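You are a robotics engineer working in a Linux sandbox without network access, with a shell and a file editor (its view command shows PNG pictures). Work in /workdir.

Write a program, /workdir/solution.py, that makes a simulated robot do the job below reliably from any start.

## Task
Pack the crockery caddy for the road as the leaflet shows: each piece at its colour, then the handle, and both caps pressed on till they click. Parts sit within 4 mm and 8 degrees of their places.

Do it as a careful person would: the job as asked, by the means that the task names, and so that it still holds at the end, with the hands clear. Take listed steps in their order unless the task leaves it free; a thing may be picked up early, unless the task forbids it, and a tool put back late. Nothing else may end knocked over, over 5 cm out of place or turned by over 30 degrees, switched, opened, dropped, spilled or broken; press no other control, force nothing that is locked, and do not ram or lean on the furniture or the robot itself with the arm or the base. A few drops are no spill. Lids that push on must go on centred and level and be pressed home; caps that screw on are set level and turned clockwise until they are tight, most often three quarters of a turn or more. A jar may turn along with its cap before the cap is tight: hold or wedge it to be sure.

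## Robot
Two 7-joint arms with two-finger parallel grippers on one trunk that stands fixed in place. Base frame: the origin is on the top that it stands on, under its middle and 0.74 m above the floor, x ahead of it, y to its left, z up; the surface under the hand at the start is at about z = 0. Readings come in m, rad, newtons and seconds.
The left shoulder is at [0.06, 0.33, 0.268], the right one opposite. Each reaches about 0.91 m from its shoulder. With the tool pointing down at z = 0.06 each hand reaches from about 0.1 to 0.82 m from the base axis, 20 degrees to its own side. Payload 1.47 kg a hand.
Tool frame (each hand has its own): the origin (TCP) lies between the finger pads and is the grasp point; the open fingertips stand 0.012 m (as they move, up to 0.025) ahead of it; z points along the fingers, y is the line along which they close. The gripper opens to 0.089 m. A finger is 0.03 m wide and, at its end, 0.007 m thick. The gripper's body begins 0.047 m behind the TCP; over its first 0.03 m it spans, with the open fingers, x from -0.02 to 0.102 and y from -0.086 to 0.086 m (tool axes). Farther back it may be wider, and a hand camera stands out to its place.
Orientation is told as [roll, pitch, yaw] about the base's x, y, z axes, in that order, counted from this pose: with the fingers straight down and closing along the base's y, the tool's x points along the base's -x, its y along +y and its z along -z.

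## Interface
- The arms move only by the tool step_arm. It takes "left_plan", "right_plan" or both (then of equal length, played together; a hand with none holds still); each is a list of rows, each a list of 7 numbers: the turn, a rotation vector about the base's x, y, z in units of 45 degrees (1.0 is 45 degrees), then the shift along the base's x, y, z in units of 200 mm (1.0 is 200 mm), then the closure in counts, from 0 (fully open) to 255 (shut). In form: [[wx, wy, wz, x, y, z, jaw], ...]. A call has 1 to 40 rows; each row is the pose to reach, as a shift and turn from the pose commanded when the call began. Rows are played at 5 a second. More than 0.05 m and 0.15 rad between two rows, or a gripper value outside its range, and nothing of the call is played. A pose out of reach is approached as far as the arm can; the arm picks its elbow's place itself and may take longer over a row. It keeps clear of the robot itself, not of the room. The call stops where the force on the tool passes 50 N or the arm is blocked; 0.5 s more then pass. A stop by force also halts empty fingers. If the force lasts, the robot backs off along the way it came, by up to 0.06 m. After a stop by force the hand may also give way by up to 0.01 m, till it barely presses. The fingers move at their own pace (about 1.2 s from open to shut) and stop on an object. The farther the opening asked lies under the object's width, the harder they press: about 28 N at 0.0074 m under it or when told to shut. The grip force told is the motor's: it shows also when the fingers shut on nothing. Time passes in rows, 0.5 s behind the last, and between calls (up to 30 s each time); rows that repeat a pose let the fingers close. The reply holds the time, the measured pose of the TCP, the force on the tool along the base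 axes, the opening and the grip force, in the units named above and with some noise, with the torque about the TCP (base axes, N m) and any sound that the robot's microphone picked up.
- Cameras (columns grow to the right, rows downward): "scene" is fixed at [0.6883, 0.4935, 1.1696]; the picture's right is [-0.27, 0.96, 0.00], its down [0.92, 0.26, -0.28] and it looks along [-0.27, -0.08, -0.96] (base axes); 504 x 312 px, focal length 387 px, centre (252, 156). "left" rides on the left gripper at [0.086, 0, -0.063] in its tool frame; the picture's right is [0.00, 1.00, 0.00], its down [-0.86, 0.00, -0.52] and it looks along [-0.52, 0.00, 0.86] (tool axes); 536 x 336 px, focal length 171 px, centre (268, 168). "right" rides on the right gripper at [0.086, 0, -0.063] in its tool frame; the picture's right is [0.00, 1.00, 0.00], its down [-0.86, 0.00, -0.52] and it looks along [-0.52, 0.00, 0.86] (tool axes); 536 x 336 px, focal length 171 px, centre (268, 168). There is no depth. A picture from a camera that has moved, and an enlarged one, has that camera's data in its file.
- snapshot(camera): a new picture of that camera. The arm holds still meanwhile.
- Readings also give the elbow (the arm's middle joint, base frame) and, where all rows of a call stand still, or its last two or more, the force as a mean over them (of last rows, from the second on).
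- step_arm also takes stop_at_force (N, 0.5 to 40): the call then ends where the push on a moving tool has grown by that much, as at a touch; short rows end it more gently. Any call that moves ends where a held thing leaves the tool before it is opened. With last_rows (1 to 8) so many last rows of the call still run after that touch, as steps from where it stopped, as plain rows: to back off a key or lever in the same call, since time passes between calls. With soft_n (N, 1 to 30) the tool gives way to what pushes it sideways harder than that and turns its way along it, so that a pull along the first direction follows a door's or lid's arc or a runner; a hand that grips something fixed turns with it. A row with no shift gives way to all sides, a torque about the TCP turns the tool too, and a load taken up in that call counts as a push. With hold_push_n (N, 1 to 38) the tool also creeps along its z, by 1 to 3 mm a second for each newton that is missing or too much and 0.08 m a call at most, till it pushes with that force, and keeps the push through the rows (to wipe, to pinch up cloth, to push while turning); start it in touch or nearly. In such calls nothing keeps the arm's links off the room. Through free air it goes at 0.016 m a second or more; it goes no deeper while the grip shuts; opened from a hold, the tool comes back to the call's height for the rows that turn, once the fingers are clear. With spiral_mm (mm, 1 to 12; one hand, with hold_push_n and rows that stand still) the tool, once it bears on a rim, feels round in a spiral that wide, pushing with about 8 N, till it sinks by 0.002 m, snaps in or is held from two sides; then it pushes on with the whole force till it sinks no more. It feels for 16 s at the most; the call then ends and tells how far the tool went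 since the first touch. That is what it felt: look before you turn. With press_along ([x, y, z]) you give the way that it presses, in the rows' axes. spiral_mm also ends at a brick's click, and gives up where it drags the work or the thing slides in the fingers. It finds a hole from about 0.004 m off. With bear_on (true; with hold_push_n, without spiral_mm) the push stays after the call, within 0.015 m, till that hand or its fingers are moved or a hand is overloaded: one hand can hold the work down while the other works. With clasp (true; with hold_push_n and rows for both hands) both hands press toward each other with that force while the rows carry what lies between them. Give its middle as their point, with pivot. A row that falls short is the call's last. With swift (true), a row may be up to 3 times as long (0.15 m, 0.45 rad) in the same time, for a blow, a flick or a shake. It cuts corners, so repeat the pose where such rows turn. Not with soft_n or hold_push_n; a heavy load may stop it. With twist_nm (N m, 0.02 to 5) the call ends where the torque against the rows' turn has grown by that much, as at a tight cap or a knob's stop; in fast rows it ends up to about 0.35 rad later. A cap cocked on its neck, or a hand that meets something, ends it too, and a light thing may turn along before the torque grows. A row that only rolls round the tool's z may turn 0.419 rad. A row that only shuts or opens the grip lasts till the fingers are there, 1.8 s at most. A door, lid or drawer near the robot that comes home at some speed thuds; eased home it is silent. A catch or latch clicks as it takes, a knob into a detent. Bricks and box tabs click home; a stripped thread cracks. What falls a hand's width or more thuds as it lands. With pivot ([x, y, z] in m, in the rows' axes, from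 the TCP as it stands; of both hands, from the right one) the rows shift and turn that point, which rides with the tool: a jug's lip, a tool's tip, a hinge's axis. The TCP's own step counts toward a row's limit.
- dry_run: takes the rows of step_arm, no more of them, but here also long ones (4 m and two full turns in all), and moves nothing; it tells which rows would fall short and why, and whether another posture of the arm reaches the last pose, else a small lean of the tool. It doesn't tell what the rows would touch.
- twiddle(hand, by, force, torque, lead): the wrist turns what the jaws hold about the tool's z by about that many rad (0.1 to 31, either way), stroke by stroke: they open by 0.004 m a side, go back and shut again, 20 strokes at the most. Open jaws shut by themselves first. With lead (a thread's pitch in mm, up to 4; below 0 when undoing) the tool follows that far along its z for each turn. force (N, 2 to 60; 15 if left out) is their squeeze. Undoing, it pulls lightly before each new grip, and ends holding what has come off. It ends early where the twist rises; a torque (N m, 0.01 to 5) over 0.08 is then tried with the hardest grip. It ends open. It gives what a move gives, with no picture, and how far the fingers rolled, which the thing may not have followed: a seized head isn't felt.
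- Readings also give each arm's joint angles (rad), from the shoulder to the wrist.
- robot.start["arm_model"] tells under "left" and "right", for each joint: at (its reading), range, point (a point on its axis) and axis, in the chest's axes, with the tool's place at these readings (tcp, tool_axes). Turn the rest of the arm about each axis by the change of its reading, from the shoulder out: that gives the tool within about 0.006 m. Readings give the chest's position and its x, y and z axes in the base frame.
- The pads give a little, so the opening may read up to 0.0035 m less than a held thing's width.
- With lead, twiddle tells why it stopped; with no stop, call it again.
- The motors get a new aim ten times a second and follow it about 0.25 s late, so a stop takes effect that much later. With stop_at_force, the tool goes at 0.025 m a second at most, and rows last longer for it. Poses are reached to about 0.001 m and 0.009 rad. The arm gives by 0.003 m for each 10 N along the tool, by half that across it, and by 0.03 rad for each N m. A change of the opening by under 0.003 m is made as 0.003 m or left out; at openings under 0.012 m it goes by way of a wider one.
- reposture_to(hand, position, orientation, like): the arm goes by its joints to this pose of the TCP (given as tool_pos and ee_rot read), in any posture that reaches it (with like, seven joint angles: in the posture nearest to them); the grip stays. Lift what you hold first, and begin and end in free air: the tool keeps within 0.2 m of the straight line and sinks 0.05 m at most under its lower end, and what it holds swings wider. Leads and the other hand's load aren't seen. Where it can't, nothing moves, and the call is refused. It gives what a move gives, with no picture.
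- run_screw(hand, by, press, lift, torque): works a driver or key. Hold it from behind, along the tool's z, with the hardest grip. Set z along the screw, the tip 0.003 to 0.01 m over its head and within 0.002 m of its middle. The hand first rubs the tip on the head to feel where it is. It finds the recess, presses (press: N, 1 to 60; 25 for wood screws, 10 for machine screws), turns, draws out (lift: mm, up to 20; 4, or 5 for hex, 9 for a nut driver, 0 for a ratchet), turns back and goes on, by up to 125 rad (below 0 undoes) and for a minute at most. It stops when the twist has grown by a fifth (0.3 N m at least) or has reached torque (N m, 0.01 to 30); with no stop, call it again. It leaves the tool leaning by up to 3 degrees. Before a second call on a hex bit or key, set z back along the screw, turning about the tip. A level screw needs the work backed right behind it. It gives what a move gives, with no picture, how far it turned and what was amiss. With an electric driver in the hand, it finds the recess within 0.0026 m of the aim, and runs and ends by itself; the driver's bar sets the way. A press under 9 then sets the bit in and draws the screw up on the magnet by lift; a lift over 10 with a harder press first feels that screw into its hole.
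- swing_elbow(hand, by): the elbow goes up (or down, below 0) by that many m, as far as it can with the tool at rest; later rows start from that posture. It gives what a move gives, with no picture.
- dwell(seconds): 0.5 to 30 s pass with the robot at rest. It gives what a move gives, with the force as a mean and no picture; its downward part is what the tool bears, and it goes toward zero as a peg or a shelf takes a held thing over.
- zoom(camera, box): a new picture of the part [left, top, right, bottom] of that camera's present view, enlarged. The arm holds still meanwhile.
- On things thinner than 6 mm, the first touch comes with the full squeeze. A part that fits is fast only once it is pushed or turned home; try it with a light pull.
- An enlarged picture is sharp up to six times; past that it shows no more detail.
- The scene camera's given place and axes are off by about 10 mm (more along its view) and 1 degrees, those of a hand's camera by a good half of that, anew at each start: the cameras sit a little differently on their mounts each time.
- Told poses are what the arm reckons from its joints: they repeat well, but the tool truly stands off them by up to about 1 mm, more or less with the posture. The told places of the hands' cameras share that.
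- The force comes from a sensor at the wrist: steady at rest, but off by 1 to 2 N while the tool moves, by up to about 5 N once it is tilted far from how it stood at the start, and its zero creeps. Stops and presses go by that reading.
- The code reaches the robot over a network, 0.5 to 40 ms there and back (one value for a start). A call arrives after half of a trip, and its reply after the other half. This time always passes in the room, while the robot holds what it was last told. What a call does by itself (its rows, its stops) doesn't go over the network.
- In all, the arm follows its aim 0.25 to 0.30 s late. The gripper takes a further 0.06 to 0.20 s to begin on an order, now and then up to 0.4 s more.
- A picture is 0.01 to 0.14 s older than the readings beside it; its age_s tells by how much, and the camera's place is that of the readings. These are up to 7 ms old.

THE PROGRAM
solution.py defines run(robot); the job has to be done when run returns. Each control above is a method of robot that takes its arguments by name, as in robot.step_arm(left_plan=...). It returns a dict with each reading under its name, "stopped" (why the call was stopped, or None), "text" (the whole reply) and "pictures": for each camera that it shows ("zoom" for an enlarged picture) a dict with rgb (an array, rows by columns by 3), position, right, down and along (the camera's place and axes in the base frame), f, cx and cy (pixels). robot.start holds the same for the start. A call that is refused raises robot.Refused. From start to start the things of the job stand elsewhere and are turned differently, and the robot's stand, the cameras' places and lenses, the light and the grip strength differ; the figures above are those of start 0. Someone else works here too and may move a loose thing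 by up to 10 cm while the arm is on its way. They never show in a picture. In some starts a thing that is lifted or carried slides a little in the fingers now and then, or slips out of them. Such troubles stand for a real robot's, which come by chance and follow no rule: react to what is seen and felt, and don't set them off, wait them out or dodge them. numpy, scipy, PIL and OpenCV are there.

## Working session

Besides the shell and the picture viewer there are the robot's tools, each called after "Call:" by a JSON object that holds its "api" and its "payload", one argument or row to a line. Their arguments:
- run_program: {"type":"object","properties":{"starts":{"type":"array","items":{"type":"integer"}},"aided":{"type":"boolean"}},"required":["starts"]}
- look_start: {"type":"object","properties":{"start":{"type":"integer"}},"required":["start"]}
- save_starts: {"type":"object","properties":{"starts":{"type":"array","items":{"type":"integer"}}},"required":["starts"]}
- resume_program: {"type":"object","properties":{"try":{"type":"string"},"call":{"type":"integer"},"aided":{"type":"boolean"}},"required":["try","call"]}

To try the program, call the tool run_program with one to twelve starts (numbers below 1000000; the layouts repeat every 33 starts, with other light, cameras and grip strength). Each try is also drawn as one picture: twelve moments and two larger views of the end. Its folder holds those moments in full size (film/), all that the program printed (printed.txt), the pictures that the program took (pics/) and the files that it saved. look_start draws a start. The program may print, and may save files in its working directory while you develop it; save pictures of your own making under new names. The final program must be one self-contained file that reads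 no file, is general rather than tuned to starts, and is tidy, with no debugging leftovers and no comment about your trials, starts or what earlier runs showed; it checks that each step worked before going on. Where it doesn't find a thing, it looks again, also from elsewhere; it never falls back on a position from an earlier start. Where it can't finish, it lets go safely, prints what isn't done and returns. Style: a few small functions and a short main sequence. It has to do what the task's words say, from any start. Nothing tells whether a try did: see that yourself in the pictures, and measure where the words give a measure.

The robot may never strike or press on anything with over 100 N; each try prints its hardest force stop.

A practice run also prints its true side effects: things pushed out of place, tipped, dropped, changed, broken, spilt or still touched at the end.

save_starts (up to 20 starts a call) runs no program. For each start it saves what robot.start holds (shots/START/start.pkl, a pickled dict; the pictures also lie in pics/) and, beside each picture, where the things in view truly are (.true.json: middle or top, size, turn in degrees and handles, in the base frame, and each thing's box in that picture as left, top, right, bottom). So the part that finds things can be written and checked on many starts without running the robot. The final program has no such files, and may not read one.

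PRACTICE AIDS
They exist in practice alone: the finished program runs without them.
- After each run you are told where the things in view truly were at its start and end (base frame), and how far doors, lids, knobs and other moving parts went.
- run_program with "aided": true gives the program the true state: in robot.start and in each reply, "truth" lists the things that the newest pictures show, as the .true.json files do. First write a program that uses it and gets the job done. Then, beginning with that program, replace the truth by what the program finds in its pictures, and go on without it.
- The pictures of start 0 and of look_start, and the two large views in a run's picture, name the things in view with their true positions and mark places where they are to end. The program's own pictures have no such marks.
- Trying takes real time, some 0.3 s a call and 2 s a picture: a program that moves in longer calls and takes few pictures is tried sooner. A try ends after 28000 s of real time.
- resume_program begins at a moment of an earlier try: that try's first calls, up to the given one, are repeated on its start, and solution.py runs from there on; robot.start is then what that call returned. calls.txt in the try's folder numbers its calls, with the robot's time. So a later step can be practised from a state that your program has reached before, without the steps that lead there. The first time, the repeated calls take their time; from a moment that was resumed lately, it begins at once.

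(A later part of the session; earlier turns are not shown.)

View /workdir/v/a.png

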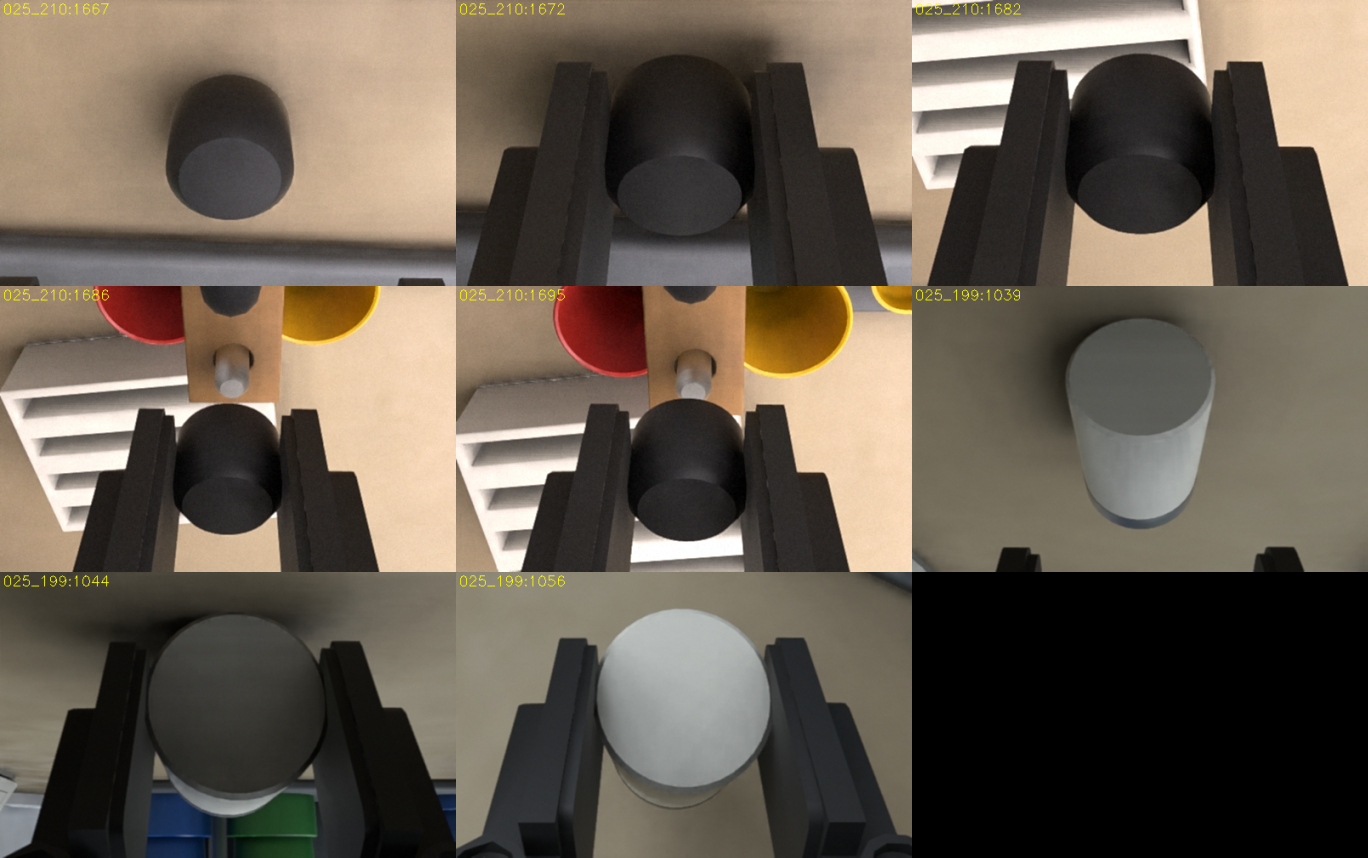

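```bash
cd /workdir && ls && wc -l src/* && cat build.sh && cat src/a_geometry.py src/b_shapes.py
```

```text
ba.py
bench.py
build.sh
caddy_fit.pkl
cal16.pkl
devlib.py
e1.py
e2.py
e3.py
ed.py
ev.py
falls.py
fit2.py
fit3.py
fit4.py
fit5.py
fit6.py
fit7.py
fit8.py
fit9.py
fit_caddy.py
holds.py
jolt.py
kin.py
kin_test.py
lab.py
logs.py
mkhold.py
mkresume.py
mont.py
ov.py
pick.py
pics
plates.py
pp.py
rect.py
rel.py
replay.py
runs
score.py
selfd.py
selfd2.py
selfd3.py
sh.py
shots
showlog.py
slides.py
slips.py
solution.py
src
src_010
src_011
src_012
src_013
src_017
src_018
src_019
src_020
src_021
src_022
src_023
src_024
src_025
start0
stats.py
t.py
t10.py
t11.py
t12.py
t13.py
t14.py
t15.py
t16.py
t17.py
t18.py
t19.py
t2.py
t20.py
t21.py
t22.py
t23.py
t24.py
t25.py
t26.py
t27.py
t28.py
t3.py
t30.py
t31.py
t32.py
t33.py
t34.py
t35.py
t36.py
t37.py
t38.py
t39.py
t3a.txt
t4.py
t40.py
t41.py
t42.py
t43.py
t44.py
t5.py
t6.py
t7.py
t7a.txt
t8.py
t8a.txt
t9.py
tr.py
track.py
v
vis.py
worlds.py
  105 src/a_geometry.py
  233 src/b_shapes.py
  156 src/c_arm.py
  321 src/d_vision.py
   38 src/dev.py
  235 src/e_plan.py
  601 src/f_cell.py
   45 src/x_drop.py
   18 src/x_survey.py
 1752 total
#!/bin/bash
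cd /workdir
if [ "$1" = final ]; then cat src/[a-f]_*.py | grep -v '^ *note(' > solution.py; else cat src/[a-f]_*.py src/dev.py > solution.py; fi
python -c "import ast;ast.parse(open('solution.py').read())" && wc -l solution.py
"""Packs the crockery caddy: plates, cups, egg cups, spoons, salt pot, handle and two caps.

Things are found by fitting their outlines to the hand cameras' pictures. Grasps and paths are
chosen against a model of all that stands on the table. Lengths are in m, angles in rad, and a
pose is a 4 x 4 matrix in the base frame.
"""
from contextlib import suppress
from copy import copy
from dataclasses import dataclass, replace
from functools import cache, cached_property

import cv2
import numpy as np
from numpy.linalg import inv, norm
from scipy.ndimage import gaussian_filter, map_coordinates, maximum_filter1d
from scipy.sparse.csgraph import dijkstra
from scipy.spatial import ConvexHull, distance_matrix
from scipy.spatial.transform import Rotation


class Trouble(Exception):
    """A step did not work."""


# ---------------------------------------------------------------- geometry

def frame(at=(0, 0, 0), turn=(0, 0, 0)):
    """The pose (or poses) with this origin and rotation vector."""
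    at, turn = np.broadcast_arrays(np.array(at, float), np.array(turn, float))
    pose = np.tile(np.eye(4), at.shape[:-1] + (1, 1))
    pose[..., :3, :3] = Rotation.from_rotvec(turn.reshape(-1, 3).copy()).as_matrix().reshape(at.shape + (3,))
    pose[..., :3, 3] = at
    return pose


def spin(axis, angles):
    return frame(turn=np.multiply.outer(angles, np.eye(3)["xyz".index(axis)]))


def lifted(pose, height):
    return frame(np.multiply.outer(height, (0, 0, 1))) @ pose


def apply(pose, points):
    return points @ pose[..., :3, :3].swapaxes(-1, -2) + pose[..., None, :3, 3]


def offset(start, end):
    """The shift and the turn, along the base's axes, that lead from one pose to another."""
    turn = Rotation.from_matrix(end[..., :3, :3] @ start[..., :3, :3].swapaxes(-1, -2))
    return end[..., :3, 3] - start[..., :3, 3], turn.as_rotvec()


def moved(pose, shift, turn):
    result = frame(turn=turn) @ pose
    result[..., :3, 3] = pose[..., :3, 3] + shift
    return result


def roll_of(pose):
    """How far a thing on its side is turned about its own z, from where its x points down."""
    return np.arctan2(pose[2, 1], -pose[2, 0])


def box(xs, ys, zs):
    return np.stack(np.meshgrid(xs, ys, zs, indexing="ij"), -1).reshape(-1, 3).astype(float)


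def lathe(*profile, at=(0, 0), n=60):
    """Points on the circles (radius, height) round an upright axis."""
    a = np.arange(n) * 2 * np.pi / n
    return np.vstack([np.c_[at[0] + r * np.cos(a), at[1] + r * np.sin(a), np.full(n, z)] for r, z in profile])


def solid(points):
    """The convex hull of the points, as planes: its faces and bevels on its edges."""
    bevels = np.delete(box(*[(-1, 0, 1)] * 3), 13, 0)
    normals = np.r_[ConvexHull(points).equations[:, :3], bevels / norm(bevels, axis=1, keepdims=True)]
    normals = np.unique(normals.round(6), axis=0)
    return np.c_[normals, -(points @ normals.T).max(0)]


def column(radius, bottom, top, at=(0, 0)):
    return solid(lathe((radius * 1.02, bottom), (radius * 1.02, top), at=at, n=12))


def gap(planes, points):
    """How far the points lie outside a solid."""
    flat, planes = np.float32(points.reshape(-1, 3).T), np.float32(planes)
    parts = [(planes[:, :3] @ some + planes[:, 3:]).max(0) for some in np.array_split(flat, 1 + flat.shape[1] // 2000, 1)]
    return np.concatenate(parts).reshape(points.shape[:-1])


def hidden(solids, eye, points):
    """Which of the points lie behind one of the solids, seen from the eye."""
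    result = np.zeros(len(points), bool)
    rays = points - eye
    reach = 1 - .003 / norm(rays, axis=1)
    for planes in solids:
        rate = rays @ planes[:, :3].T + 1e-12
        cross = -(planes[:, :3] @ eye + planes[:, 3]) / rate
        enter = np.where(rate < 0, cross, 0).max(1)
        result |= enter < np.minimum(np.where(rate > 0, cross, 1).min(1), reach)
    return result


# ---------------------------------------------------------------- the things of the job

COLOURS = ("red", "yellow", "green", "blue")
LANES = {colour: (k - 1.5) * .036 for k, colour in enumerate(COLOURS)}
CUP_RINGS = dict(red=(-.049, -.125), blue=(-.049, .125), yellow=(.025, -.125), green=(.025, .125))
EGG_RINGS = dict(red=(.155, -.125), yellow=(.097, -.125), green=(.097, .125), blue=(.155, .125))
SALT_RING, POSTS = (.157, 0), ((-.012, -.084), (-.012, .084))
FLOOR, SHOULDER, PIN_TIP, CAP_TOP = .008, .182, .206, .0173
ROUND, YAWS = (spin("z", np.arange(n) * 2 * np.pi / n) for n in (24, 36))
UPRIGHT, LEANS, BOTH_SIDES = ROUND[:1], tuple(np.arange(-5, 6) * .17), (0, np.pi)
ALL_SIDES = tuple(np.arange(24) * np.pi / 12)
ANY_LEAN = tuple(np.outer((-1, 1), (.17, .5, .68, .85, 1.02, 1.2, 1.57, 1.9, 2.2, 2.5)).ravel())    # for a thing that has fallen
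STANDING = (.03, .03, 1e-5, 1e-5, 1e-5, .5)


@dataclass
class Shape:
    """How a kind of thing looks and what room it takes, in its own frame."""
    outlines: list          # (points, colour): convex features whose edges show in a picture
    solids: list            # convex bodies
    marks: list             # (points, colour, weight): where a colour speaks for or against the thing
    rests: np.ndarray       # the attitudes in which it is looked for
    alike: np.ndarray = None    # the turns that leave it as it is
    doubts: np.ndarray = None   # the turns that only leave its first outline as it is
    slack: tuple = STANDING     # how far a fit may shift and turn it
    falls: np.ndarray = None    # the attitudes in which it may lie on its side

    @property
    def points(self):
        return np.vstack([points for points, _ in self.outlines])

    @property
    def middle(self):
        return (self.points.min(0, keepdims=True) + self.points.max(0)) / 2

    @property
    def stances(self):
        """The attitudes in which it is stood on the table."""
        return UPRIGHT if self.alike is ROUND else ROUND[::3]

    @cached_property
    def bulk(self):
        """Points on the outlines and all through the solids."""
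        grid = box(*[np.linspace(a, b, int((b - a) / .015) + 2) for a, b in zip(self.points.min(0), self.points.max(0))])
        return np.r_[self.points[::3], grid[np.min([gap(planes, grid) for planes in self.solids], 0) < .002]]


@dataclass
class Grip:
    """How a kind of thing is taken: the fingers close along its x and may lean about the pivot."""
    pivot: tuple
    bite: float             # how far the fingertips go past the pivot
    width: float
    opening: float
    leans: tuple = LEANS
    sides: tuple = (0,)     # the turns about z from which the hand may come
    slope: float = 0        # of the faces that the fingers close on
    spare: float = .007     # how much wider they open to let go and rise past the thing
    risk: float = 0         # what it costs more than a plain grip

    @property
    def loose(self):
        """The opening that lets it go."""
        return max(self.width + self.spare, .014)


@dataclass(eq=False)
class Thing:
    name: str
    shape: Shape
    grips: tuple = ()           # the ways to take it, the best first
    seat: np.ndarray = None     # its place, in the caddy's frame
    entry: float = 0            # how far above its place it first meets the caddy
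    rescues: tuple = ()         # more ways to take it, should it have fallen
    pose: np.ndarray = None
    packed: bool = False
    troubles: int = 0

    @property
    def points(self):
        return apply(self.pose, self.shape.points)

    @property
    def middle(self):
        return apply(self.pose, self.shape.middle)[0]

    @property
    def has_fallen(self):
        return self.shape.falls is not None and self.pose[2, 2] < .98

    @property
    def is_askew(self):
        """Whether it is tall and thin, and neither stands nor lies flat: its tilt is then too unsure to stand it up."""
        return self.has_fallen and self.shape.alike is not ROUND and abs(self.pose[2, 2:] - self.shape.falls[0, 2, 2:]).max() > .005

    def solids(self):
        return [planes @ inv(self.pose) for planes in self.shape.solids]


def on_side(foot, belly, height):
    """The attitudes of a round thing that lies on its foot's edge and on its belly at that height."""
    slope = np.arctan2(belly - foot, height)
    return ROUND[::2] @ frame((-height / 2, 0, foot * np.cos(slope)), (0, np.pi / 2 - slope, 0))


def vessel(colour, *profile, rim=True):
    """A round thing with this outer profile, from the foot to the top."""
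    foot, radius, height = profile[0][0], profile[1][0], profile[-1][1]
    outlines = [(lathe(*profile), colour)] + rim * [(lathe(profile[-1]), colour)]
    marks = [(lathe((.6 * foot, .3 * height), (.7 * radius, .9 * height), n=8), colour, 1),
             (lathe((foot + .01, 0), (radius + .008, height), n=8), colour, -1)]
    return Shape(outlines, [column(radius, 0, height)], marks, UPRIGHT, ROUND, falls=on_side(foot, *profile[1]) if rim else None)


def on_edge(points):
    """Points laid out round z, stood up round x."""
    return points[:, (2, 1, 0)]


def plate(colour):
    rim, upper = on_edge(lathe((.085, .007), (.085, .004), n=120)), on_edge(lathe((.079, .005), n=24))
    upper = upper[upper[:, 2] > .03]
    solids = [solid(on_edge(lathe(*faces, n=16))) for faces in [((.086, .007), (.086, .004)), ((.069, .004), (.059, -.007))]]
    return Shape([(rim, colour)], solids, [(upper, colour, 1), (upper * (1, 1.2, 1.2), colour, -1)],
                 rests=lifted(YAWS[:18] @ spin("y", -.06), .089), alike=UPRIGHT,
                 slack=(.03, .03, .0002, 1e-5, .001, .5))


def spoon(colour):
    stem = vessel(colour, (.0057, 0), (.0057, .076), rim=False)
    bowl = on_edge(lathe(*[(k, .0034 - .0074 * (1 - k * k)) for k in (1, .8, .55, .2)], n=40))
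    bowl = bowl * (1, .016, .0243) + (0, 0, .1215)
    marks = [(box([0], [0], np.linspace(.01, .07, 7)), colour, 1), (lathe((.014, .02), (.014, .06), n=8), colour, -1)]
    return Shape(stem.outlines + [(bowl, "any")],
                 [column(.006, 0, .1), solid(box((-.004, .004), (-.016, .016), (.097, .146)))],
                 marks, UPRIGHT, UPRIGHT, doubts=ROUND, slack=(.03, .03, .002, 1e-5, 1e-5, .5),
                 falls=np.vstack([ROUND @ frame((-.073 * side, 0, .0057), (0, side * np.pi / 2, 0)) for side in (1, -1)]))


def salt_pot():
    lid = (.0171, .048), (.0171, .055), (.0132, .061)
    outlines = [(lathe(*profile), "any") for profile in (((.017, 0), lid[0]), lid, lid[2:])]
    marks = [(lathe((.007, .061), n=6), "grey", 1), (lathe((.007, .015), (.007, .04), n=4), "grey", .5),
             (lathe((.03, .061), (.03, 0), n=8), "grey", -1.5)]
    return Shape(outlines, [column(.017, 0, .062)], marks, UPRIGHT, ROUND, falls=on_side(.017, .017, .055))


def handle():
    bar, arch = box((-.0129, .0129), (-.1, .1), (0, .012)), lathe((.0058, -.04), (.0058, .04))[:, (0, 2, 1)] + (0, 0, .044)
    holes = [(lathe((.0052, .012), at=(0, y)), "black") for y in (-.084, .084)]
    marks = [(box([0], np.linspace(-.04, .04, 7), [.044]), "black", 1), (box((-.014, .014), (-.03, .03), [.044]), "black", -1),
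             (box((-.006, .006), (-.095, -.07, .07, .095), [.012]), "wood", 1)]
    return Shape([(bar, "wood"), (arch, "black")] + holes,
                 [solid(bar), solid(box((-.006, .006), (-.058, .058), (0, .05)))], marks, YAWS[:18], ROUND[::12])


def caddy():
    rings = ([(at, .0318, .0335, colour) for colour, at in CUP_RINGS.items()]
             + [(at, .0206, .0175, colour) for colour, at in EGG_RINGS.items()] + [(SALT_RING, .0212, .022, "white")])
    outlines = [(lathe((r, FLOOR), (r, z), at=at), colour) for at, r, z, colour in rings]
    for colour, y in LANES.items():
        for xs, z in [((.1228, .1288), .0523), ((.0833, .086), .0582), ((-.086, -.0833), .0582)]:
            outlines.append((box(xs, (y - .011, y + .011), [z]), colour))
    solids = [solid(box(*spans)) for spans in [((-.087, .182), (-.165, .165), (0, FLOOR)),
                                               ((-.086, .086), (-.072, .072), (0, .058)),
                                               ((.086, .132), (-.072, .072), (0, .052))]]
    solids += [column(r - .002, 0, z - .001, at) for at, r, z, _ in rings]
    solids += [column(r, 0, z, at) for at in POSTS for r, z in [(.007, SHOULDER), (.0045, PIN_TIP)]]
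    marks = [(lathe((r - .002, z), at=at, n=10), colour, 1) for at, r, z, colour in rings[:8]]
    marks.append((box(np.linspace(-.07, .16, 5), np.linspace(-.07, .07, 4), [.03]), "grey", 3))
    return Shape(outlines, solids, marks, YAWS)


def stand():
    body = box((-.022, .022), (-.072, .072), (0, .047))
    marks = [(box((-.015, .015), np.linspace(-.066, .066, 7), [.047]), "white", 1),
             (box((-.035, .035), np.linspace(-.085, .085, 7), [.047]), "white", -1)]
    return Shape([(body, "any"), (body[1::2], "white")], [solid(body)], marks, YAWS[:18])


def leaflet():
    lean = spin("y", -np.pi / 6)
    face = apply(lean, box([0], (-.2126, .2126), (0, .33)))
    marks = [(apply(lean, box([0], np.linspace(-w, w, 9), zs)), "paper", weight)
             for w, zs, weight in [(.2, (.012, .16, .32), 1), (.24, (.345,), -.5)]]
    marks += [(apply(lean, box([0], (-.23, .23), np.linspace(.02, .3, 5))), "paper", -.5),
              (box([.015], np.linspace(-.2, .2, 9), [0]), "paper", -.5)]
    return Shape([(face, "any")], [solid(np.r_[face, face * (1, 1, 0)])], marks, YAWS[np.arange(-5, 6)])


RACK = Shape([], [solid(box((-.073, .073), (-.087, .087), (0, .056)))], [], UPRIGHT)


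def steps():
    """The leaflet's steps in their order, each with the things that it packs."""
    def seat(x, y, z=FLOOR, yaw=0):
        return frame((x, y, z), (0, 0, yaw))

    def across(*waists):
        return [Grip((0, 0, z), bite, width, width + more, ANY_LEAN, spare=.015)
                for bite, more in [(.012, .02), (.005, .009)] for z, width in waists]

    def by_ends(length):
        return [Grip((0, 0, length / 2), bite, length, length + .016, (0,), slope=np.pi / 2) for bite in (.01, .002)]

    by_rim = [Grip((.0052, 0, .0815), bite, .003, .02, LEANS[k:-k], BOTH_SIDES, .05) for bite, k in [(.008, 3), (.005, 1)]]
    by_wall = [Grip((0, 0, z), bite, .06, .08) for z, bite in [(.078, .02), (.082, .018), (.082, .013)]]
    by_band = [Grip((0, 0, .032), bite, .042, .06) for bite in (.016, .01)]
    by_lid = [Grip((0, 0, .047), bite, .034, .054) for bite in (.018, .012, .006)]
    by_arch = [Grip((0, 0, .044), .018, .0114, .035), Grip((0, 0, .044), .007, .0114, .024, risk=10)]
    by_side = [Grip((0, 0, .011), .006, .0228, .042),
               Grip((0, -.0053, .0099), 0, .0228, .042, (.5,), risk=6), Grip((0, .0053, .0099), 0, .0228, .042, (-.5,), risk=6)]
    by_bowl = Grip((0, 0, .1215), .007, .007, .03, sides=BOTH_SIDES)
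    by_stem = Grip((0, 0, .066), .012, .0114, .05, (-1.02, -.85, 1.02), ALL_SIDES, spare=.03)
    off_table = [Grip((0, 0, z), bite, .0114, .026, (lean, -lean), ALL_SIDES, spare=.03)
                 for z in (.06, .035, .012) for bite, lean in [(-.001, 1.2), (-.004, 1.02), (-.007, .85), (.004, 1.57)]]

    # A plate stands on a facet of its rim, so that it does not roll.
    plates = [Thing(c + " plate", plate(c), by_rim, seat(0, y, FLOOR + .0843, np.pi / 2) @ spin("x", np.pi / 24), .052)
              for c, y in LANES.items()]
    cups = [Thing(c + " cup", vessel(c, (.0257, 0), (.0301, .085)), by_wall, seat(*at), .027,
                  across((.075, .06), (.045, .057), (.015, .054))) for c, at in CUP_RINGS.items()]
    egg_cups = [Thing(c + " egg cup", vessel(c, (.0158, 0), (.0211, .031), (.0211, .038)), by_band, seat(*at), .011,
                      across((.032, .042)) + by_ends(.038)) for c, at in EGG_RINGS.items()]
    spoons = [Thing(c + " spoon", spoon(c), [by_bowl, by_stem, replace(by_bowl, opening=.016)], seat(.11, y, yaw=np.pi / 2), .046, off_table)
              for c, y in LANES.items()]
    salt = Thing("salt pot", salt_pot(), by_lid, seat(*SALT_RING), .016, across((.047, .034), (.02, .034)) + by_ends(.061))
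    top = Thing("handle", handle(), by_arch, seat(POSTS[0][0], 0, SHOULDER), .025)
    caps = [Thing(side + " cap", vessel("black", (.0114, 0), (.0114, .015), (.0095, CAP_TOP), rim=False),
                  by_side, seat(*at, SHOULDER + .012), .013)
            for side, at in zip(("right", "left"), POSTS)]
    return [plates, cups, egg_cups, spoons, [salt], [top], caps]
```

```bash
cd /workdir && cat src/c_arm.py src/d_vision.py
```

```text
# ---------------------------------------------------------------- arms

DOWN = np.diag([-1., 1, -1, 1])
WIDEST = .0888
LINK_RADII = np.array([.056, .058, .052, .052, .058, .056, .052, .052, .055, .05, .058, .055, .052, .045])


def tool_pose(at, yaw, tilt=0.0):
    return frame(at) @ spin("z", yaw) @ spin("y", tilt) @ DOWN


def level(pose):
    """The pose without its lean, and with its z down."""
    return tool_pose(pose[:3, 3], np.arctan2(-pose[0, 1], pose[1, 1]))


PARKED = dict(left=tool_pose((.36, .72, .36), -1.7, -.6), right=tool_pose((.40, -.46, .35), 1.7, -.7))


def fingertip(width):
    """How far the fingertips stand ahead of the TCP at this opening."""
    return np.sqrt(.055 ** 2 - (width / 2 - .009) ** 2) - .030


def hand_blocks(width):
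    """Fingers and body of the gripper, each as the corners of its far and its near face."""
    tip, half = fingertip(width), width / 2
    blocks = [(box((-.015, .015), (s * half, s * (half + .007)), [tip]),
               box((-.017, .017), (s * half, s * (half + .034)), [tip - .06])) for s in (-1, 1)]
    for xs, y, zs in [((-.02, .02), half + .042, (-.045, -.085)), ((-.038, .038), .054, (-.075, -.16)),
                      ((.04, .103), .022, (-.047, -.12)), ((-.056, -.04), .02, (-.07, -.12))]:
        blocks.append(tuple(box(xs, (-y, y), [z]) for z in zs))
    return blocks


@cache
def hand_points(width):
    """Points all over the gripper's surface, in the tool frame."""
    points = []
    for far, near in hand_blocks(width):
        corners = np.array([far, near]).reshape(2, 2, 2, 3)
        sides = near[2] - near[0], near[1] - near[0], near[0] - far[0]
        grid = box(*[np.linspace(0, 1, int(norm(side) / .012) + 2) for side in sides])
        u, v, w = (np.c_[1 - t, t] for t in grid[(grid % 1 == 0).any(1)].T)
        points.append(np.einsum("ni,nj,nk,kijc->nc", u, v, w, corners))
    return np.vstack(points)


class Arm:
    """One arm: its kinematics, its moves and its camera."""

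    def __init__(self, robot, side):
        self.robot, self.side = robot, side
        model, chest = robot.start["arm_model"][side], np.array(robot.start["chest position"])
        self.zero, self.limits = np.array(model["at"]), np.array(model["range"])
        self.points = np.array(model["point"]) + chest
        self.axes = model["axis"] / norm(model["axis"], axis=1, keepdims=True)
        self.rest = frame(model["tcp"] + chest)
        self.rest[:3, :3] = np.transpose(model["tool_axes"])
        self.foot = column(.062, 0, .34, self.points[0])
        self.parked = self.posture(PARKED[side][None])[0][0]
        self.mount = np.eye(4)      # from the camera's told pose to its true one
        self.gain = np.ones(3, np.float32)
        self.opening = WIDEST       # as last asked
        self.clicked = False
        self.blocked = []           # postures in which it could not go on
        self.read(robot.start)

    def read(self, reply):
        turn = Rotation.from_euler("xyz", reply[self.side + "_ee_rot"]).as_rotvec()
        self.pose = frame(reply[self.side + "_tool_pos"], turn) @ DOWN
        self.joints = np.array(reply[self.side + "_joint angles"])
        self.width = reply[self.side + "_width"]
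        self.force = np.array(reply[self.side + "_ft_force"])
        self.clicked |= any(sound in str(reply.get("heard")) for sound in ("click", "snap"))
        if "blocked" in str(reply["stopped"]):
            self.blocked.append(self.joints)
        return reply["stopped"]

    def forward(self, joints):
        """For each row of joint angles: the tool's pose, and a point and the axis of each joint."""
        chain, points, axes = np.tile(np.eye(4), (len(joints), 1, 1)), [], []
        for point, axis, angles in zip(self.points, self.axes, (joints - self.zero).T):
            points.append(chain[:, :3, :3] @ point + chain[:, :3, 3])
            axes.append(chain[:, :3, :3] @ axis)
            chain = chain @ frame(point, np.outer(angles, axis)) @ frame(-point)
        return chain @ self.rest, np.stack(points, 1), np.stack(axes, 1)

    def links(self, joints):
        """For each row of joint angles: the middles of balls that cover the links, from the shoulder out."""
        tool, points, axes = self.forward(joints)
        shoulder, upper, elbow, wrist, hand = points[:, (0, 2, 3, 4, 6)].swapaxes(0, 1)
        forearm = wrist - .65 * axes[:, 4] * ((wrist - elbow) * axes[:, 4]).sum(1, keepdims=True)
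        reach, along = upper - shoulder, tool[:, :3, 2]
        return np.stack([shoulder - .065 * axes[:, 1], shoulder + .33 * reach - .055 * axes[:, 1], shoulder + .35 * reach,
                         shoulder + .65 * reach, upper, elbow, elbow + .055 * axes[:, 3], (elbow + forearm) / 2 + .045 * axes[:, 3],
                         forearm, (forearm + wrist) / 2, wrist, hand - .085 * along, hand, hand + .07 * along], 1)

    def follow(self, joints, poses, free=np.ones(7), steps=12):
        """The joint angles that small steps lead to, and by how much they miss the poses."""
        for _ in range(steps):
            reached, points, axes = self.forward(joints)
            shift, turn = offset(reached, poses)
            miss = np.c_[shift, .3 * turn]
            rates = np.concatenate([np.cross(axes, reached[:, None, :3, 3] - points), .3 * axes], 2) * free[:, None]
            step = (rates @ np.linalg.solve(rates.swapaxes(1, 2) @ rates + 1e-5 * np.eye(6), miss[..., None]))[..., 0]
            joints = joints + step / np.maximum(1, abs(step).max(1, keepdims=True) / .3)
        return joints, norm(miss, axis=1)

    def posture(self, poses, swing=0.0):
        """Joint angles for the poses with the elbow swung aside by that much, and their miss."""
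        wrist = poses[:, :3, 3] - .247 * poses[:, :3, 2] - self.points[0]
        bearing = np.arctan2(wrist[:, 1], wrist[:, 0])
        yaw, way = np.arctan2(-poses[:, 0, 1], poses[:, 1, 1]), np.sign(self.axes[0, 2])
        joints = np.tile([0, -.2, 0, 2., 0, 1.3, 0], (len(poses), 1))
        joints[:, 0], joints[:, 2] = way * bearing - swing, swing
        joints[:, 6] = way * (np.pi - (yaw - bearing) % (2 * np.pi))
        joints, miss = self.follow(joints, poses, np.arange(7) != 2, 16)
        joints[:, 6] = (joints[:, 6] + np.pi) % (2 * np.pi) - np.pi
        return joints, miss

    def order(self, control, **arguments):
        """Gives the robot an order; tells why it stopped on the way, if it did."""
        try:
            return self.read(getattr(self.robot, control)(**arguments))
        except self.robot.Refused as refusal:
            raise Trouble(f"the robot refused a move ({refusal})") from refusal

    def play(self, shifts, turns=0, **options):
        """Plays these shifts and turns, one a row."""
        jaw = round(255 * float(np.clip(1 - self.opening / WIDEST, 0, 1)))
        shifts, turns = np.broadcast_arrays(shifts, turns)
        rows = [np.r_[turn / (np.pi / 4), shift / .2].tolist() + [jaw] for shift, turn in zip(shifts, turns)]
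        return self.order("step_arm", **{self.side + "_plan": rows}, **options)

    def move(self, pose, stride=.045, **options):
        """Goes straight to the pose."""
        shift, turn = offset(self.pose, pose)
        count = min(int(max(norm(shift) / stride, norm(turn) / .13)) + 1, 39)
        parts = np.minimum(np.arange(1, count + 2) / count, 1)
        return self.play(np.outer(parts, shift), np.outer(parts, turn), **options)

    def stay(self, rows=3, **options):
        return self.play(np.zeros((rows, 3)), **options)

    def grip(self, opening):
        self.opening = opening
        self.stay()

    def swing(self, joints):
        """Goes by the joints to this posture."""
        pose = self.forward(joints[None])[0][0]
        turn = Rotation.from_matrix((pose @ DOWN)[:3, :3]).as_euler("xyz")
        return self.order("reposture_to", hand=self.side, position=pose[:3, 3].tolist(),
                          orientation=turn.tolist(), like=joints.tolist())

# ---------------------------------------------------------------- seeing

TABLE_COLOUR = np.array([205, 175, 140.])
TINTS = dict(red=(1, -1, 0), yellow=(0, 1, -1), green=(-1, 1, 0), blue=(-1, 0, 1), wood=(1, 0, -1),
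             white=(.4, .4, .4), black=(-.4, -.4, -.4))
TESTS = dict(red=lambda r, g, b: r > 1.6 * g,
             yellow=lambda r, g, b: (b < .52 * g) & (g > .66 * r) & (g < r),
             green=lambda r, g, b: (g > 1.2 * r) & (g > 1.2 * b),
             blue=lambda r, g, b: (b > 1.3 * r) & (b > 1.1 * g),
             wood=lambda r, g, b: (r > 1.3 * g) & (r < 1.7 * g) & (b < .7 * g),
             black=lambda r, g, b: r + g + b < 270,
             grey=lambda r, g, b: (b > .76 * r) & (b < 1.2 * r) & (r > 70),
             white=lambda r, g, b: b > 175,
             paper=lambda r, g, b: np.clip((b / (r + 1) - .65) / .1, 0, 1) * (g > 100),
             table=lambda r, g, b: (r > 1.08 * g) & (g > 1.1 * b))
WORKSPACE = (-.1, -.55, .7, 1.1)    # where the table is looked for: least x and y, most x and y
CELL = .003
FOUND = .3      # the least support for a thing that is there
COARSE = (.012, .008, .005, .003, .002, .0015)  # how far from an outline its edge is sought, step by step
FINE = COARSE[2:]
LYING, FREE = (.03, .03, .001, .3, 1e-5, .5), (.03, .03, .03, .5, .5, .5)
TUMBLES = np.vstack([ROUND[::n] @ spin("y", tilt) for n, tilt in [(24, 0), (4, .7), (2, 1.57), (4, 2.4), (24, np.pi)]])


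class View:
    """A picture from a hand's camera, with the fingers blanked out."""

    def __init__(self, picture, arm, wide):
        self.arm, self.tool, self.width, self.wide = arm, arm.pose, arm.width, wide
        self.told = frame(picture["position"], Rotation.from_matrix(
            np.transpose([picture["right"], picture["down"], picture["along"]])).as_rotvec())
        self.focal, self.centre = picture["f"], np.array([picture["cx"], picture["cy"]]) - .5
        self.raw = picture["rgb"]
        self.develop()

    def mask(self, colour):
        """Where the picture has this colour; NaN where it is blank."""
        return np.float32(TESTS[colour](*cv2.split(self.image)) + 0 * self.image[..., 0])

    def develop(self):
        self.image = cv2.GaussianBlur(self.raw.astype(np.float32), (0, 0), .7) * self.arm.gain
        for far, near in hand_blocks(self.width)[:3]:
            self.blank(apply(self.tool, np.r_[far, near]), .001)

    def blank(self, points, margin):
        """Blanks out the convex body round these points."""
        pixels = np.vstack([self.project(points + shift)[0] for shift in box(*[(-margin, margin)] * 3)])
        cv2.fillConvexPoly(self.image, cv2.convexHull(pixels.astype(np.int32)), (np.nan,) * 3)

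    @property
    def pose(self):
        return self.told @ self.arm.mount

    def corrected(self, change):
        """The same picture, as from a camera whose pose is changed by that much."""
        view = copy(self)
        view.told = change @ self.told
        return view

    def project(self, points):
        local = apply(inv(self.pose), points)
        return self.focal * local[:, :2] / np.maximum(local[:, 2:], .005) + self.centre, local[:, 2]

    @property
    def size(self):
        return np.array(self.raw.shape[1::-1])

    def shows(self, points, blockers=()):
        """The share of the points that are in sight."""
        pixels, depth = self.project(points)
        inside = (depth > .02) & (pixels > 0).all(1) & (pixels < self.size - 1).all(1)
        clear = np.isfinite(self.image[pixels[inside, 1].astype(int), pixels[inside, 0].astype(int), 0])
        return (clear & ~hidden(blockers, self.pose[:3, 3], points[inside])).sum() / len(points)

    def box_round(self, points):
        """The part of the picture to enlarge so as to see these points."""
        pixels = np.clip(self.project(points)[0], 0, self.size)
        half = self.size / 2 * np.clip(((np.ptp(pixels, axis=0) + 24) / self.size).max(), .17, .9)
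        middle = np.clip((pixels.min(0) + pixels.max(0)) / 2, half, self.size - half)
        return np.r_[middle - half, middle + half].tolist()

    def from_above(self, image, z, area):
        """The image as it falls on the level z: rows along x, columns along y, NaN where it doesn't."""
        lens = np.array([[self.focal, 0, self.centre[0]], [0, self.focal, self.centre[1]], [0, 0, 1]])
        level = np.array([[0, CELL, area[0]], [CELL, 0, area[1]], [0, 0, z], [0, 0, 1]])
        warp = lens @ inv(self.pose)[:3] @ level
        rows, columns = round((area[2] - area[0]) / CELL), round((area[3] - area[1]) / CELL)
        result = cv2.warpPerspective(image, warp, (columns, rows), flags=cv2.INTER_LINEAR | cv2.WARP_INVERSE_MAP,
                                     borderValue=(np.nan,) * 3)
        result[warp[2, 0] * np.arange(columns) + warp[2, 1] * np.arange(rows)[:, None] + warp[2, 2] < .02] = np.nan
        return result

    def trace(self, points, colour, reach, blockers):
        """Seeks the edge of a convex feature along its outline.

        Gives a row for each spot in sight: the spot, the outline's normal there, how far along it
        the edge lies (NaN if there is none) and the size of a pixel."""
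        pixels, depth = self.project(points)
        if depth.min() < .01 or (pixels.max(0) < 0).any() or (pixels.min(0) > self.size).any():
            return np.empty((0, 8))
        first = cv2.convexHull(pixels.astype(np.float32), returnPoints=False)[:, 0]
        second = np.roll(first, -1)
        sides = pixels[second] - pixels[first]
        lengths = norm(sides, axis=1) + 1e-9
        sides = sides / lengths[:, None]
        bends = norm(np.roll(sides, 1, 0) - sides, axis=1) + norm(np.roll(sides, -1, 0) - sides, axis=1)
        ends = np.r_[0, np.cumsum(lengths / lengths.sum() + .5 * bends / (bends.sum() + 1e-9) * np.minimum(1, lengths / .3))]
        count = int(np.clip(lengths.sum() / 5, 8, 80))
        side, part = np.divmod(np.interp((np.arange(count) + .5) / count * ends[-1], ends, np.arange(len(ends))), 1)
        side = side.astype(int)
        spots = points[first[side]] + part[:, None] * (points[second[side]] - points[first[side]])
        normals = sides[side] @ [[0, -1], [1, 0]]
        pixels, depth = self.project(spots)

        span = np.maximum(reach * self.focal / depth, 2.5)
        across = np.linspace(-1, 1, 2 * int(min(40, span.max() * 1.5)) + 1)

        def sample(shift):
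            at = (pixels[:, None] + (np.outer(span, across) + shift)[..., None] * normals[:, None]).astype(np.float32)
            return cv2.remap(self.image, at, None, cv2.INTER_LINEAR, borderValue=(np.nan,) * 3)

        inside = sample(-1)
        step = inside - sample(1)
        strength = step @ np.float32(TINTS[colour]) if colour in TINTS else .6 * norm(step, axis=2)
        left, middle, right = strength[:, :-2], strength[:, 1:-1], strength[:, 2:]
        peaks = np.where((middle >= left) & (middle > right) & (middle > 5), np.sqrt(abs(middle)), 0)
        for other in COLOURS:
            if colour in COLOURS and colour != other:
                peaks[TESTS[other](*cv2.split(inside[:, 1:-1]))] = 0
        best = np.arange(count), np.argmax(peaks * (1 - .6 * across[1:-1] ** 2), 1)
        fraction = .5 * (left - right)[best] / np.minimum((left - 2 * middle + right)[best], -1e-6)
        found = np.where(peaks[best] > 0, span * (across[best[1] + 1] + fraction * (across[1] - across[0])), np.nan)

        pixel = depth / self.focal
        slant = ((pixels - self.centre) * normals).sum(1) / self.focal
        rows = np.c_[spots, np.c_[normals, -slant] @ self.pose[:3, :3].T, found * pixel, pixel]
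        rows = rows[np.isfinite(strength[:, len(across) // 2])]
        return rows[~hidden(blockers, self.pose[:3, 3], rows[:, :3])]


def balance(arm, views):
    """Sets the camera's gains so that the table has its usual colour."""
    table = np.vstack([view.from_above(view.image, 0, (.1, -.2, .5, .8))[::4, ::4].reshape(-1, 3) for view in views])
    table = table[table.sum(1) > np.nanmedian(table.sum(1))]
    arm.gain = np.float32(arm.gain * TABLE_COLOUR / np.median(table, 0))
    for view in views:
        view.develop()


def agreement(views, masks, z, area):
    """For each cell of the area: the share of the views whose masks hold where they fall on the level z."""
    seen = np.array([view.from_above(mask, z, area) for view, mask in zip(views, masks)])
    return np.nansum(seen, 0) / (np.isfinite(seen).sum(0) + np.float32(.5))


def table_extent(views):
    """The least x and y and the most x and y of the table, by where its colour begins and ends most sharply."""
    wide = [view for view in views if view.wide]
    share = agreement(wide, [view.mask("table") for view in wide], 0, WORKSPACE)
    along_x, along_y = (gaussian_filter(share.mean(axis), 2, order=1) for axis in (1, 0))
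    rows, columns = np.array(share.shape) * 2 // 3
    cells = 0, along_y[:-columns].argmax(), rows + along_x[rows:].argmin(), columns + along_y[columns:].argmin()
    return np.multiply(cells, CELL) + np.tile(WORKSPACE[:2], 2)


def is_free(shape, pose, blockers):
    """Whether neither the table nor anything else is there. A thing that has fallen may lie in a hollow that the solids leave out."""
    return (apply(pose, shape.points)[:, 2].min() > -.01
            and all(gap(planes, apply(pose, shape.middle)) > (.003 if pose[2, 2] > .98 else -.006) for planes in blockers))


def candidates(shape, views, area, blockers, count=12):
    """The free poses at which the colours in the pictures speak most for the shape."""
    border = int(max(norm(points, axis=1).max() for points, _, _ in shape.marks) / CELL) + 2
    wider = np.add(area, np.array([-1, -1, 1, 1]) * border * CELL)
    masks, layers = {}, {}

    def layer(colour, z):
        if colour not in masks:
            masks[colour] = [view.mask(colour) for view in views]
        if (colour, z) not in layers:
            layers[colour, z] = agreement(views, masks[colour], z, wider)
        return layers[colour, z]

    votes = []
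    for attitude in shape.rests:
        vote = 0
        for points, colour, weight in shape.marks:
            for x, y, z in np.rint(apply(attitude, points) / CELL).astype(int):
                vote = vote + weight / len(points) * layer(colour, z * CELL)[border + x:x - border, border + y:y - border]
        votes.append(vote)
    which, vote = np.argmax(votes, 0), np.max(votes, 0)
    poses, apart = [], max(6, border // 8)
    while len(poses) < count and vote.max() > .1:
        i, j = np.unravel_index(vote.argmax(), vote.shape)
        pose = frame((area[0] + i * CELL, area[1] + j * CELL, 0)) @ shape.rests[which[i, j]]
        if is_free(shape, pose, blockers):
            poses.append(pose)
        vote[max(i - apart, 0):i + apart + 1, max(j - apart, 0):j + apart + 1] = 0
    return poses


def edges(outlines, pose, views, reach, blockers):
    return np.vstack([view.trace(apply(pose, points), colour, reach, blockers)
                      for view in views for points, colour in outlines])


def fit(outlines, pose, views, blockers=(), slack=STANDING, reaches=COARSE, about=None, arm=None):
    """Moves the pose until the outlines lie on edges; with an arm, its camera's mount as well.

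    The slack is told in the frame about, by default the pose's own without its lean."""
    slack = np.r_[slack, np.full(6 * bool(arm), .02)]
    total, pivot = np.zeros(len(slack)), inv(pose) @ (level(pose) if about is None else about)
    for reach in reaches:
        rates, misses = [], []
        for view in views:
            rows = edges(outlines, pose, [view], reach, blockers)
            rows = rows[np.isfinite(rows[:, 6])]
            spots, normals = rows[:, :3], rows[:, 3:6]
            frames = [(1, pose @ pivot)] + [(-1, view.pose)] * bool(arm)
            rates.append(np.hstack([sign * part @ at[:3, :3] for sign, at in frames
                                    for part in (normals, np.cross(spots - at[:3, 3], normals))]))
            misses.append(rows[:, 6:])
        rates, (miss, pixel) = np.vstack(rates), np.vstack(misses).T
        noise, step = np.hypot(pixel, .0005), np.zeros(len(slack))
        for scale in (reach, reach / 2, reach / 4, reach / 6, reach / 6):
            weight = 1 / noise ** 2 / (1 + ((miss - rates @ step) / np.maximum(scale, pixel / 2)) ** 2)
            step = np.linalg.solve(rates.T * weight @ rates + np.diag(slack ** -2), rates.T @ (weight * miss) - total / slack ** 2)
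        pose, total = pose @ pivot @ frame(step[:3], step[3:6]) @ inv(pivot), total + step
        if arm:
            arm.mount = arm.mount @ frame(step[6:9], step[9:])
    return pose


def matches(outlines, pose, views, blockers=(), tolerance=.001):
    """For each spot of the outlines that is in sight: how well it lies on an edge, from 0 to 1."""
    miss, pixel = edges(outlines, pose, views, 3 * tolerance, blockers)[:, 6:].T
    return np.nan_to_num(np.exp(-(miss / np.hypot(.7 * pixel, tolerance)) ** 2))


def support(*arguments):
    each = matches(*arguments)
    return each.sum() / (len(each) + 10)


def is_missing(shape, pose, views, blockers):
    """Whether the pictures have a clear view of the pose, and yet do not show the shape there."""
    return (support(shape.outlines, pose, views, blockers, .002) < FOUND / 2
            and len(edges(shape.outlines, pose, views, .002, blockers)) >= 12
            and any(view.wide and view.shows(apply(pose, shape.points), blockers) > .2 for view in views))


def best_fit(shape, outlines, starts, views, blockers, slack):
    """Of the free poses that fits lead to from these starts, the one that the pictures speak for most, and its support."""
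    reaches = (.03, .02) * bool(norm(shape.middle) > .15) + COARSE
    poses = [fit(outlines, pose, views, blockers, slack, reaches) for pose in starts]
    best = max((pose for pose in poses if is_free(shape, pose, blockers)), default=None,
               key=lambda pose: (matches(outlines, pose, views, blockers) - FOUND).sum())
    return best, 0 if best is None else support(outlines, best, views, blockers)


def best_turn(shape, pose, views, blockers):
    """The pose, turned about its axis so that all of the shape's outlines fit, not only the first."""
    pose = max(pose @ shape.doubts, key=lambda pose: support(shape.outlines[1:], pose, views, blockers, .0015))
    twins = pose @ shape.doubts[::len(shape.doubts) // 2]
    return max((fit(shape.outlines, twin, views, blockers, shape.slack, FINE) for twin in twins),
               key=lambda pose: support(shape.outlines[1:], pose, views, blockers))


def twisted(shape, seat, views, blockers):
    """The pose of a thing that the pictures clearly show turned in its seat, or None."""
    straight = fit(shape.outlines, seat, views, blockers, (.004, .004, .002, 1e-5, 1e-5, 1e-5), COARSE[1:])
    turned = best_turn(shape, straight, views, blockers)
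    before, after = (support(shape.outlines[1:], pose, views, blockers) for pose in (straight, turned))
    return turned if after > before + .08 and abs(turned[:3, 0] @ seat[:3, 1]) > .12 else None


def search(shape, views, blockers, area):
    """The pose within the area at which the pictures show the shape best, and how well they do."""
    wide = [view for view in views if view.wide]
    plain = shape.outlines if shape.doubts is None else shape.outlines[:1]
    pose, score = best_fit(shape, plain, candidates(shape, wide, area, blockers), wide, blockers, shape.slack)
    if pose is None or shape.doubts is None:
        return pose, score
    pose = best_turn(shape, pose, views, blockers)
    return pose, support(shape.outlines, pose, wide, blockers)


def settled(shape, pose):
    """The pose of a fallen thing: rolled a little so that fingers can close on it level, and flat on the table if it nearly is."""
    roll, points = round(roll_of(pose) / ALL_SIDES[1]) * ALL_SIDES[1], shape.outlines[0][0]
    pose = pose @ spin("z", roll - roll_of(pose))
    flat = spin("z", np.arctan2(pose[1, 2], pose[0, 2])) @ shape.falls[0] @ spin("z", roll)
    flat[:2, 3] = pose[:2, 3]
    return flat if abs(apply(flat - pose, points)).max() < .003 else lifted(pose, max(0, -apply(pose, points)[:, 2].min()))


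def either_way(shape, pose, turn):
    """The pose and its twin with the ends changed by this turn, each also shifted lengthwise and rolled."""
    middle = frame((0, 0, shape.outlines[0][0][:, 2].max() / 2))
    about = frame((pose @ middle)[:3, 3])
    others = frame(box([0], [0], (-.012, 0, .012))) if shape.doubts is None else shape.doubts[::3]
    return np.vstack([pose @ others, about @ frame(turn=np.pi * turn) @ inv(about) @ pose @ others])


def search_fallen(shape, views, blockers, area):
    """Poses, each with its support, for a thing that has fallen: on its side on the table, then anyhow on something else."""
    wide, core = [view for view in views if view.wide], shape.marks[0][0].mean(0, keepdims=True)
    rests = np.vstack([lifted(shape.falls, height) for height in (0, .015, .03, .05, .09)])
    spots = [apply(pose, core)[0] for pose in candidates(replace(shape, rests=rests), wide, area, blockers, 6)]
    lying = [frame((spot - apply(fall, core)[0]) * (1, 1, 0)) @ fall for spot in spots for fall in shape.falls]
    anyhow = [frame(spot) @ tumble @ frame(-core[0]) for spot in spots for tumble in TUMBLES]
    for starts, slack in [(lying, LYING), (anyhow, FREE)]:
        pose, _ = best_fit(shape, shape.outlines if shape.doubts is None else shape.outlines[:1], starts, wide, blockers, slack)
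        if pose is not None:
            twins = either_way(shape, pose, pose[:3, 1] if slack is FREE else np.eye(3)[2])
            pose, _ = best_fit(shape, shape.outlines, twins, wide, blockers, slack)
        if pose is not None:
            pose = settled(shape, fit(shape.outlines, pose, views, blockers, slack, FINE))
            yield pose, support(shape.outlines, pose, wide, blockers)
```

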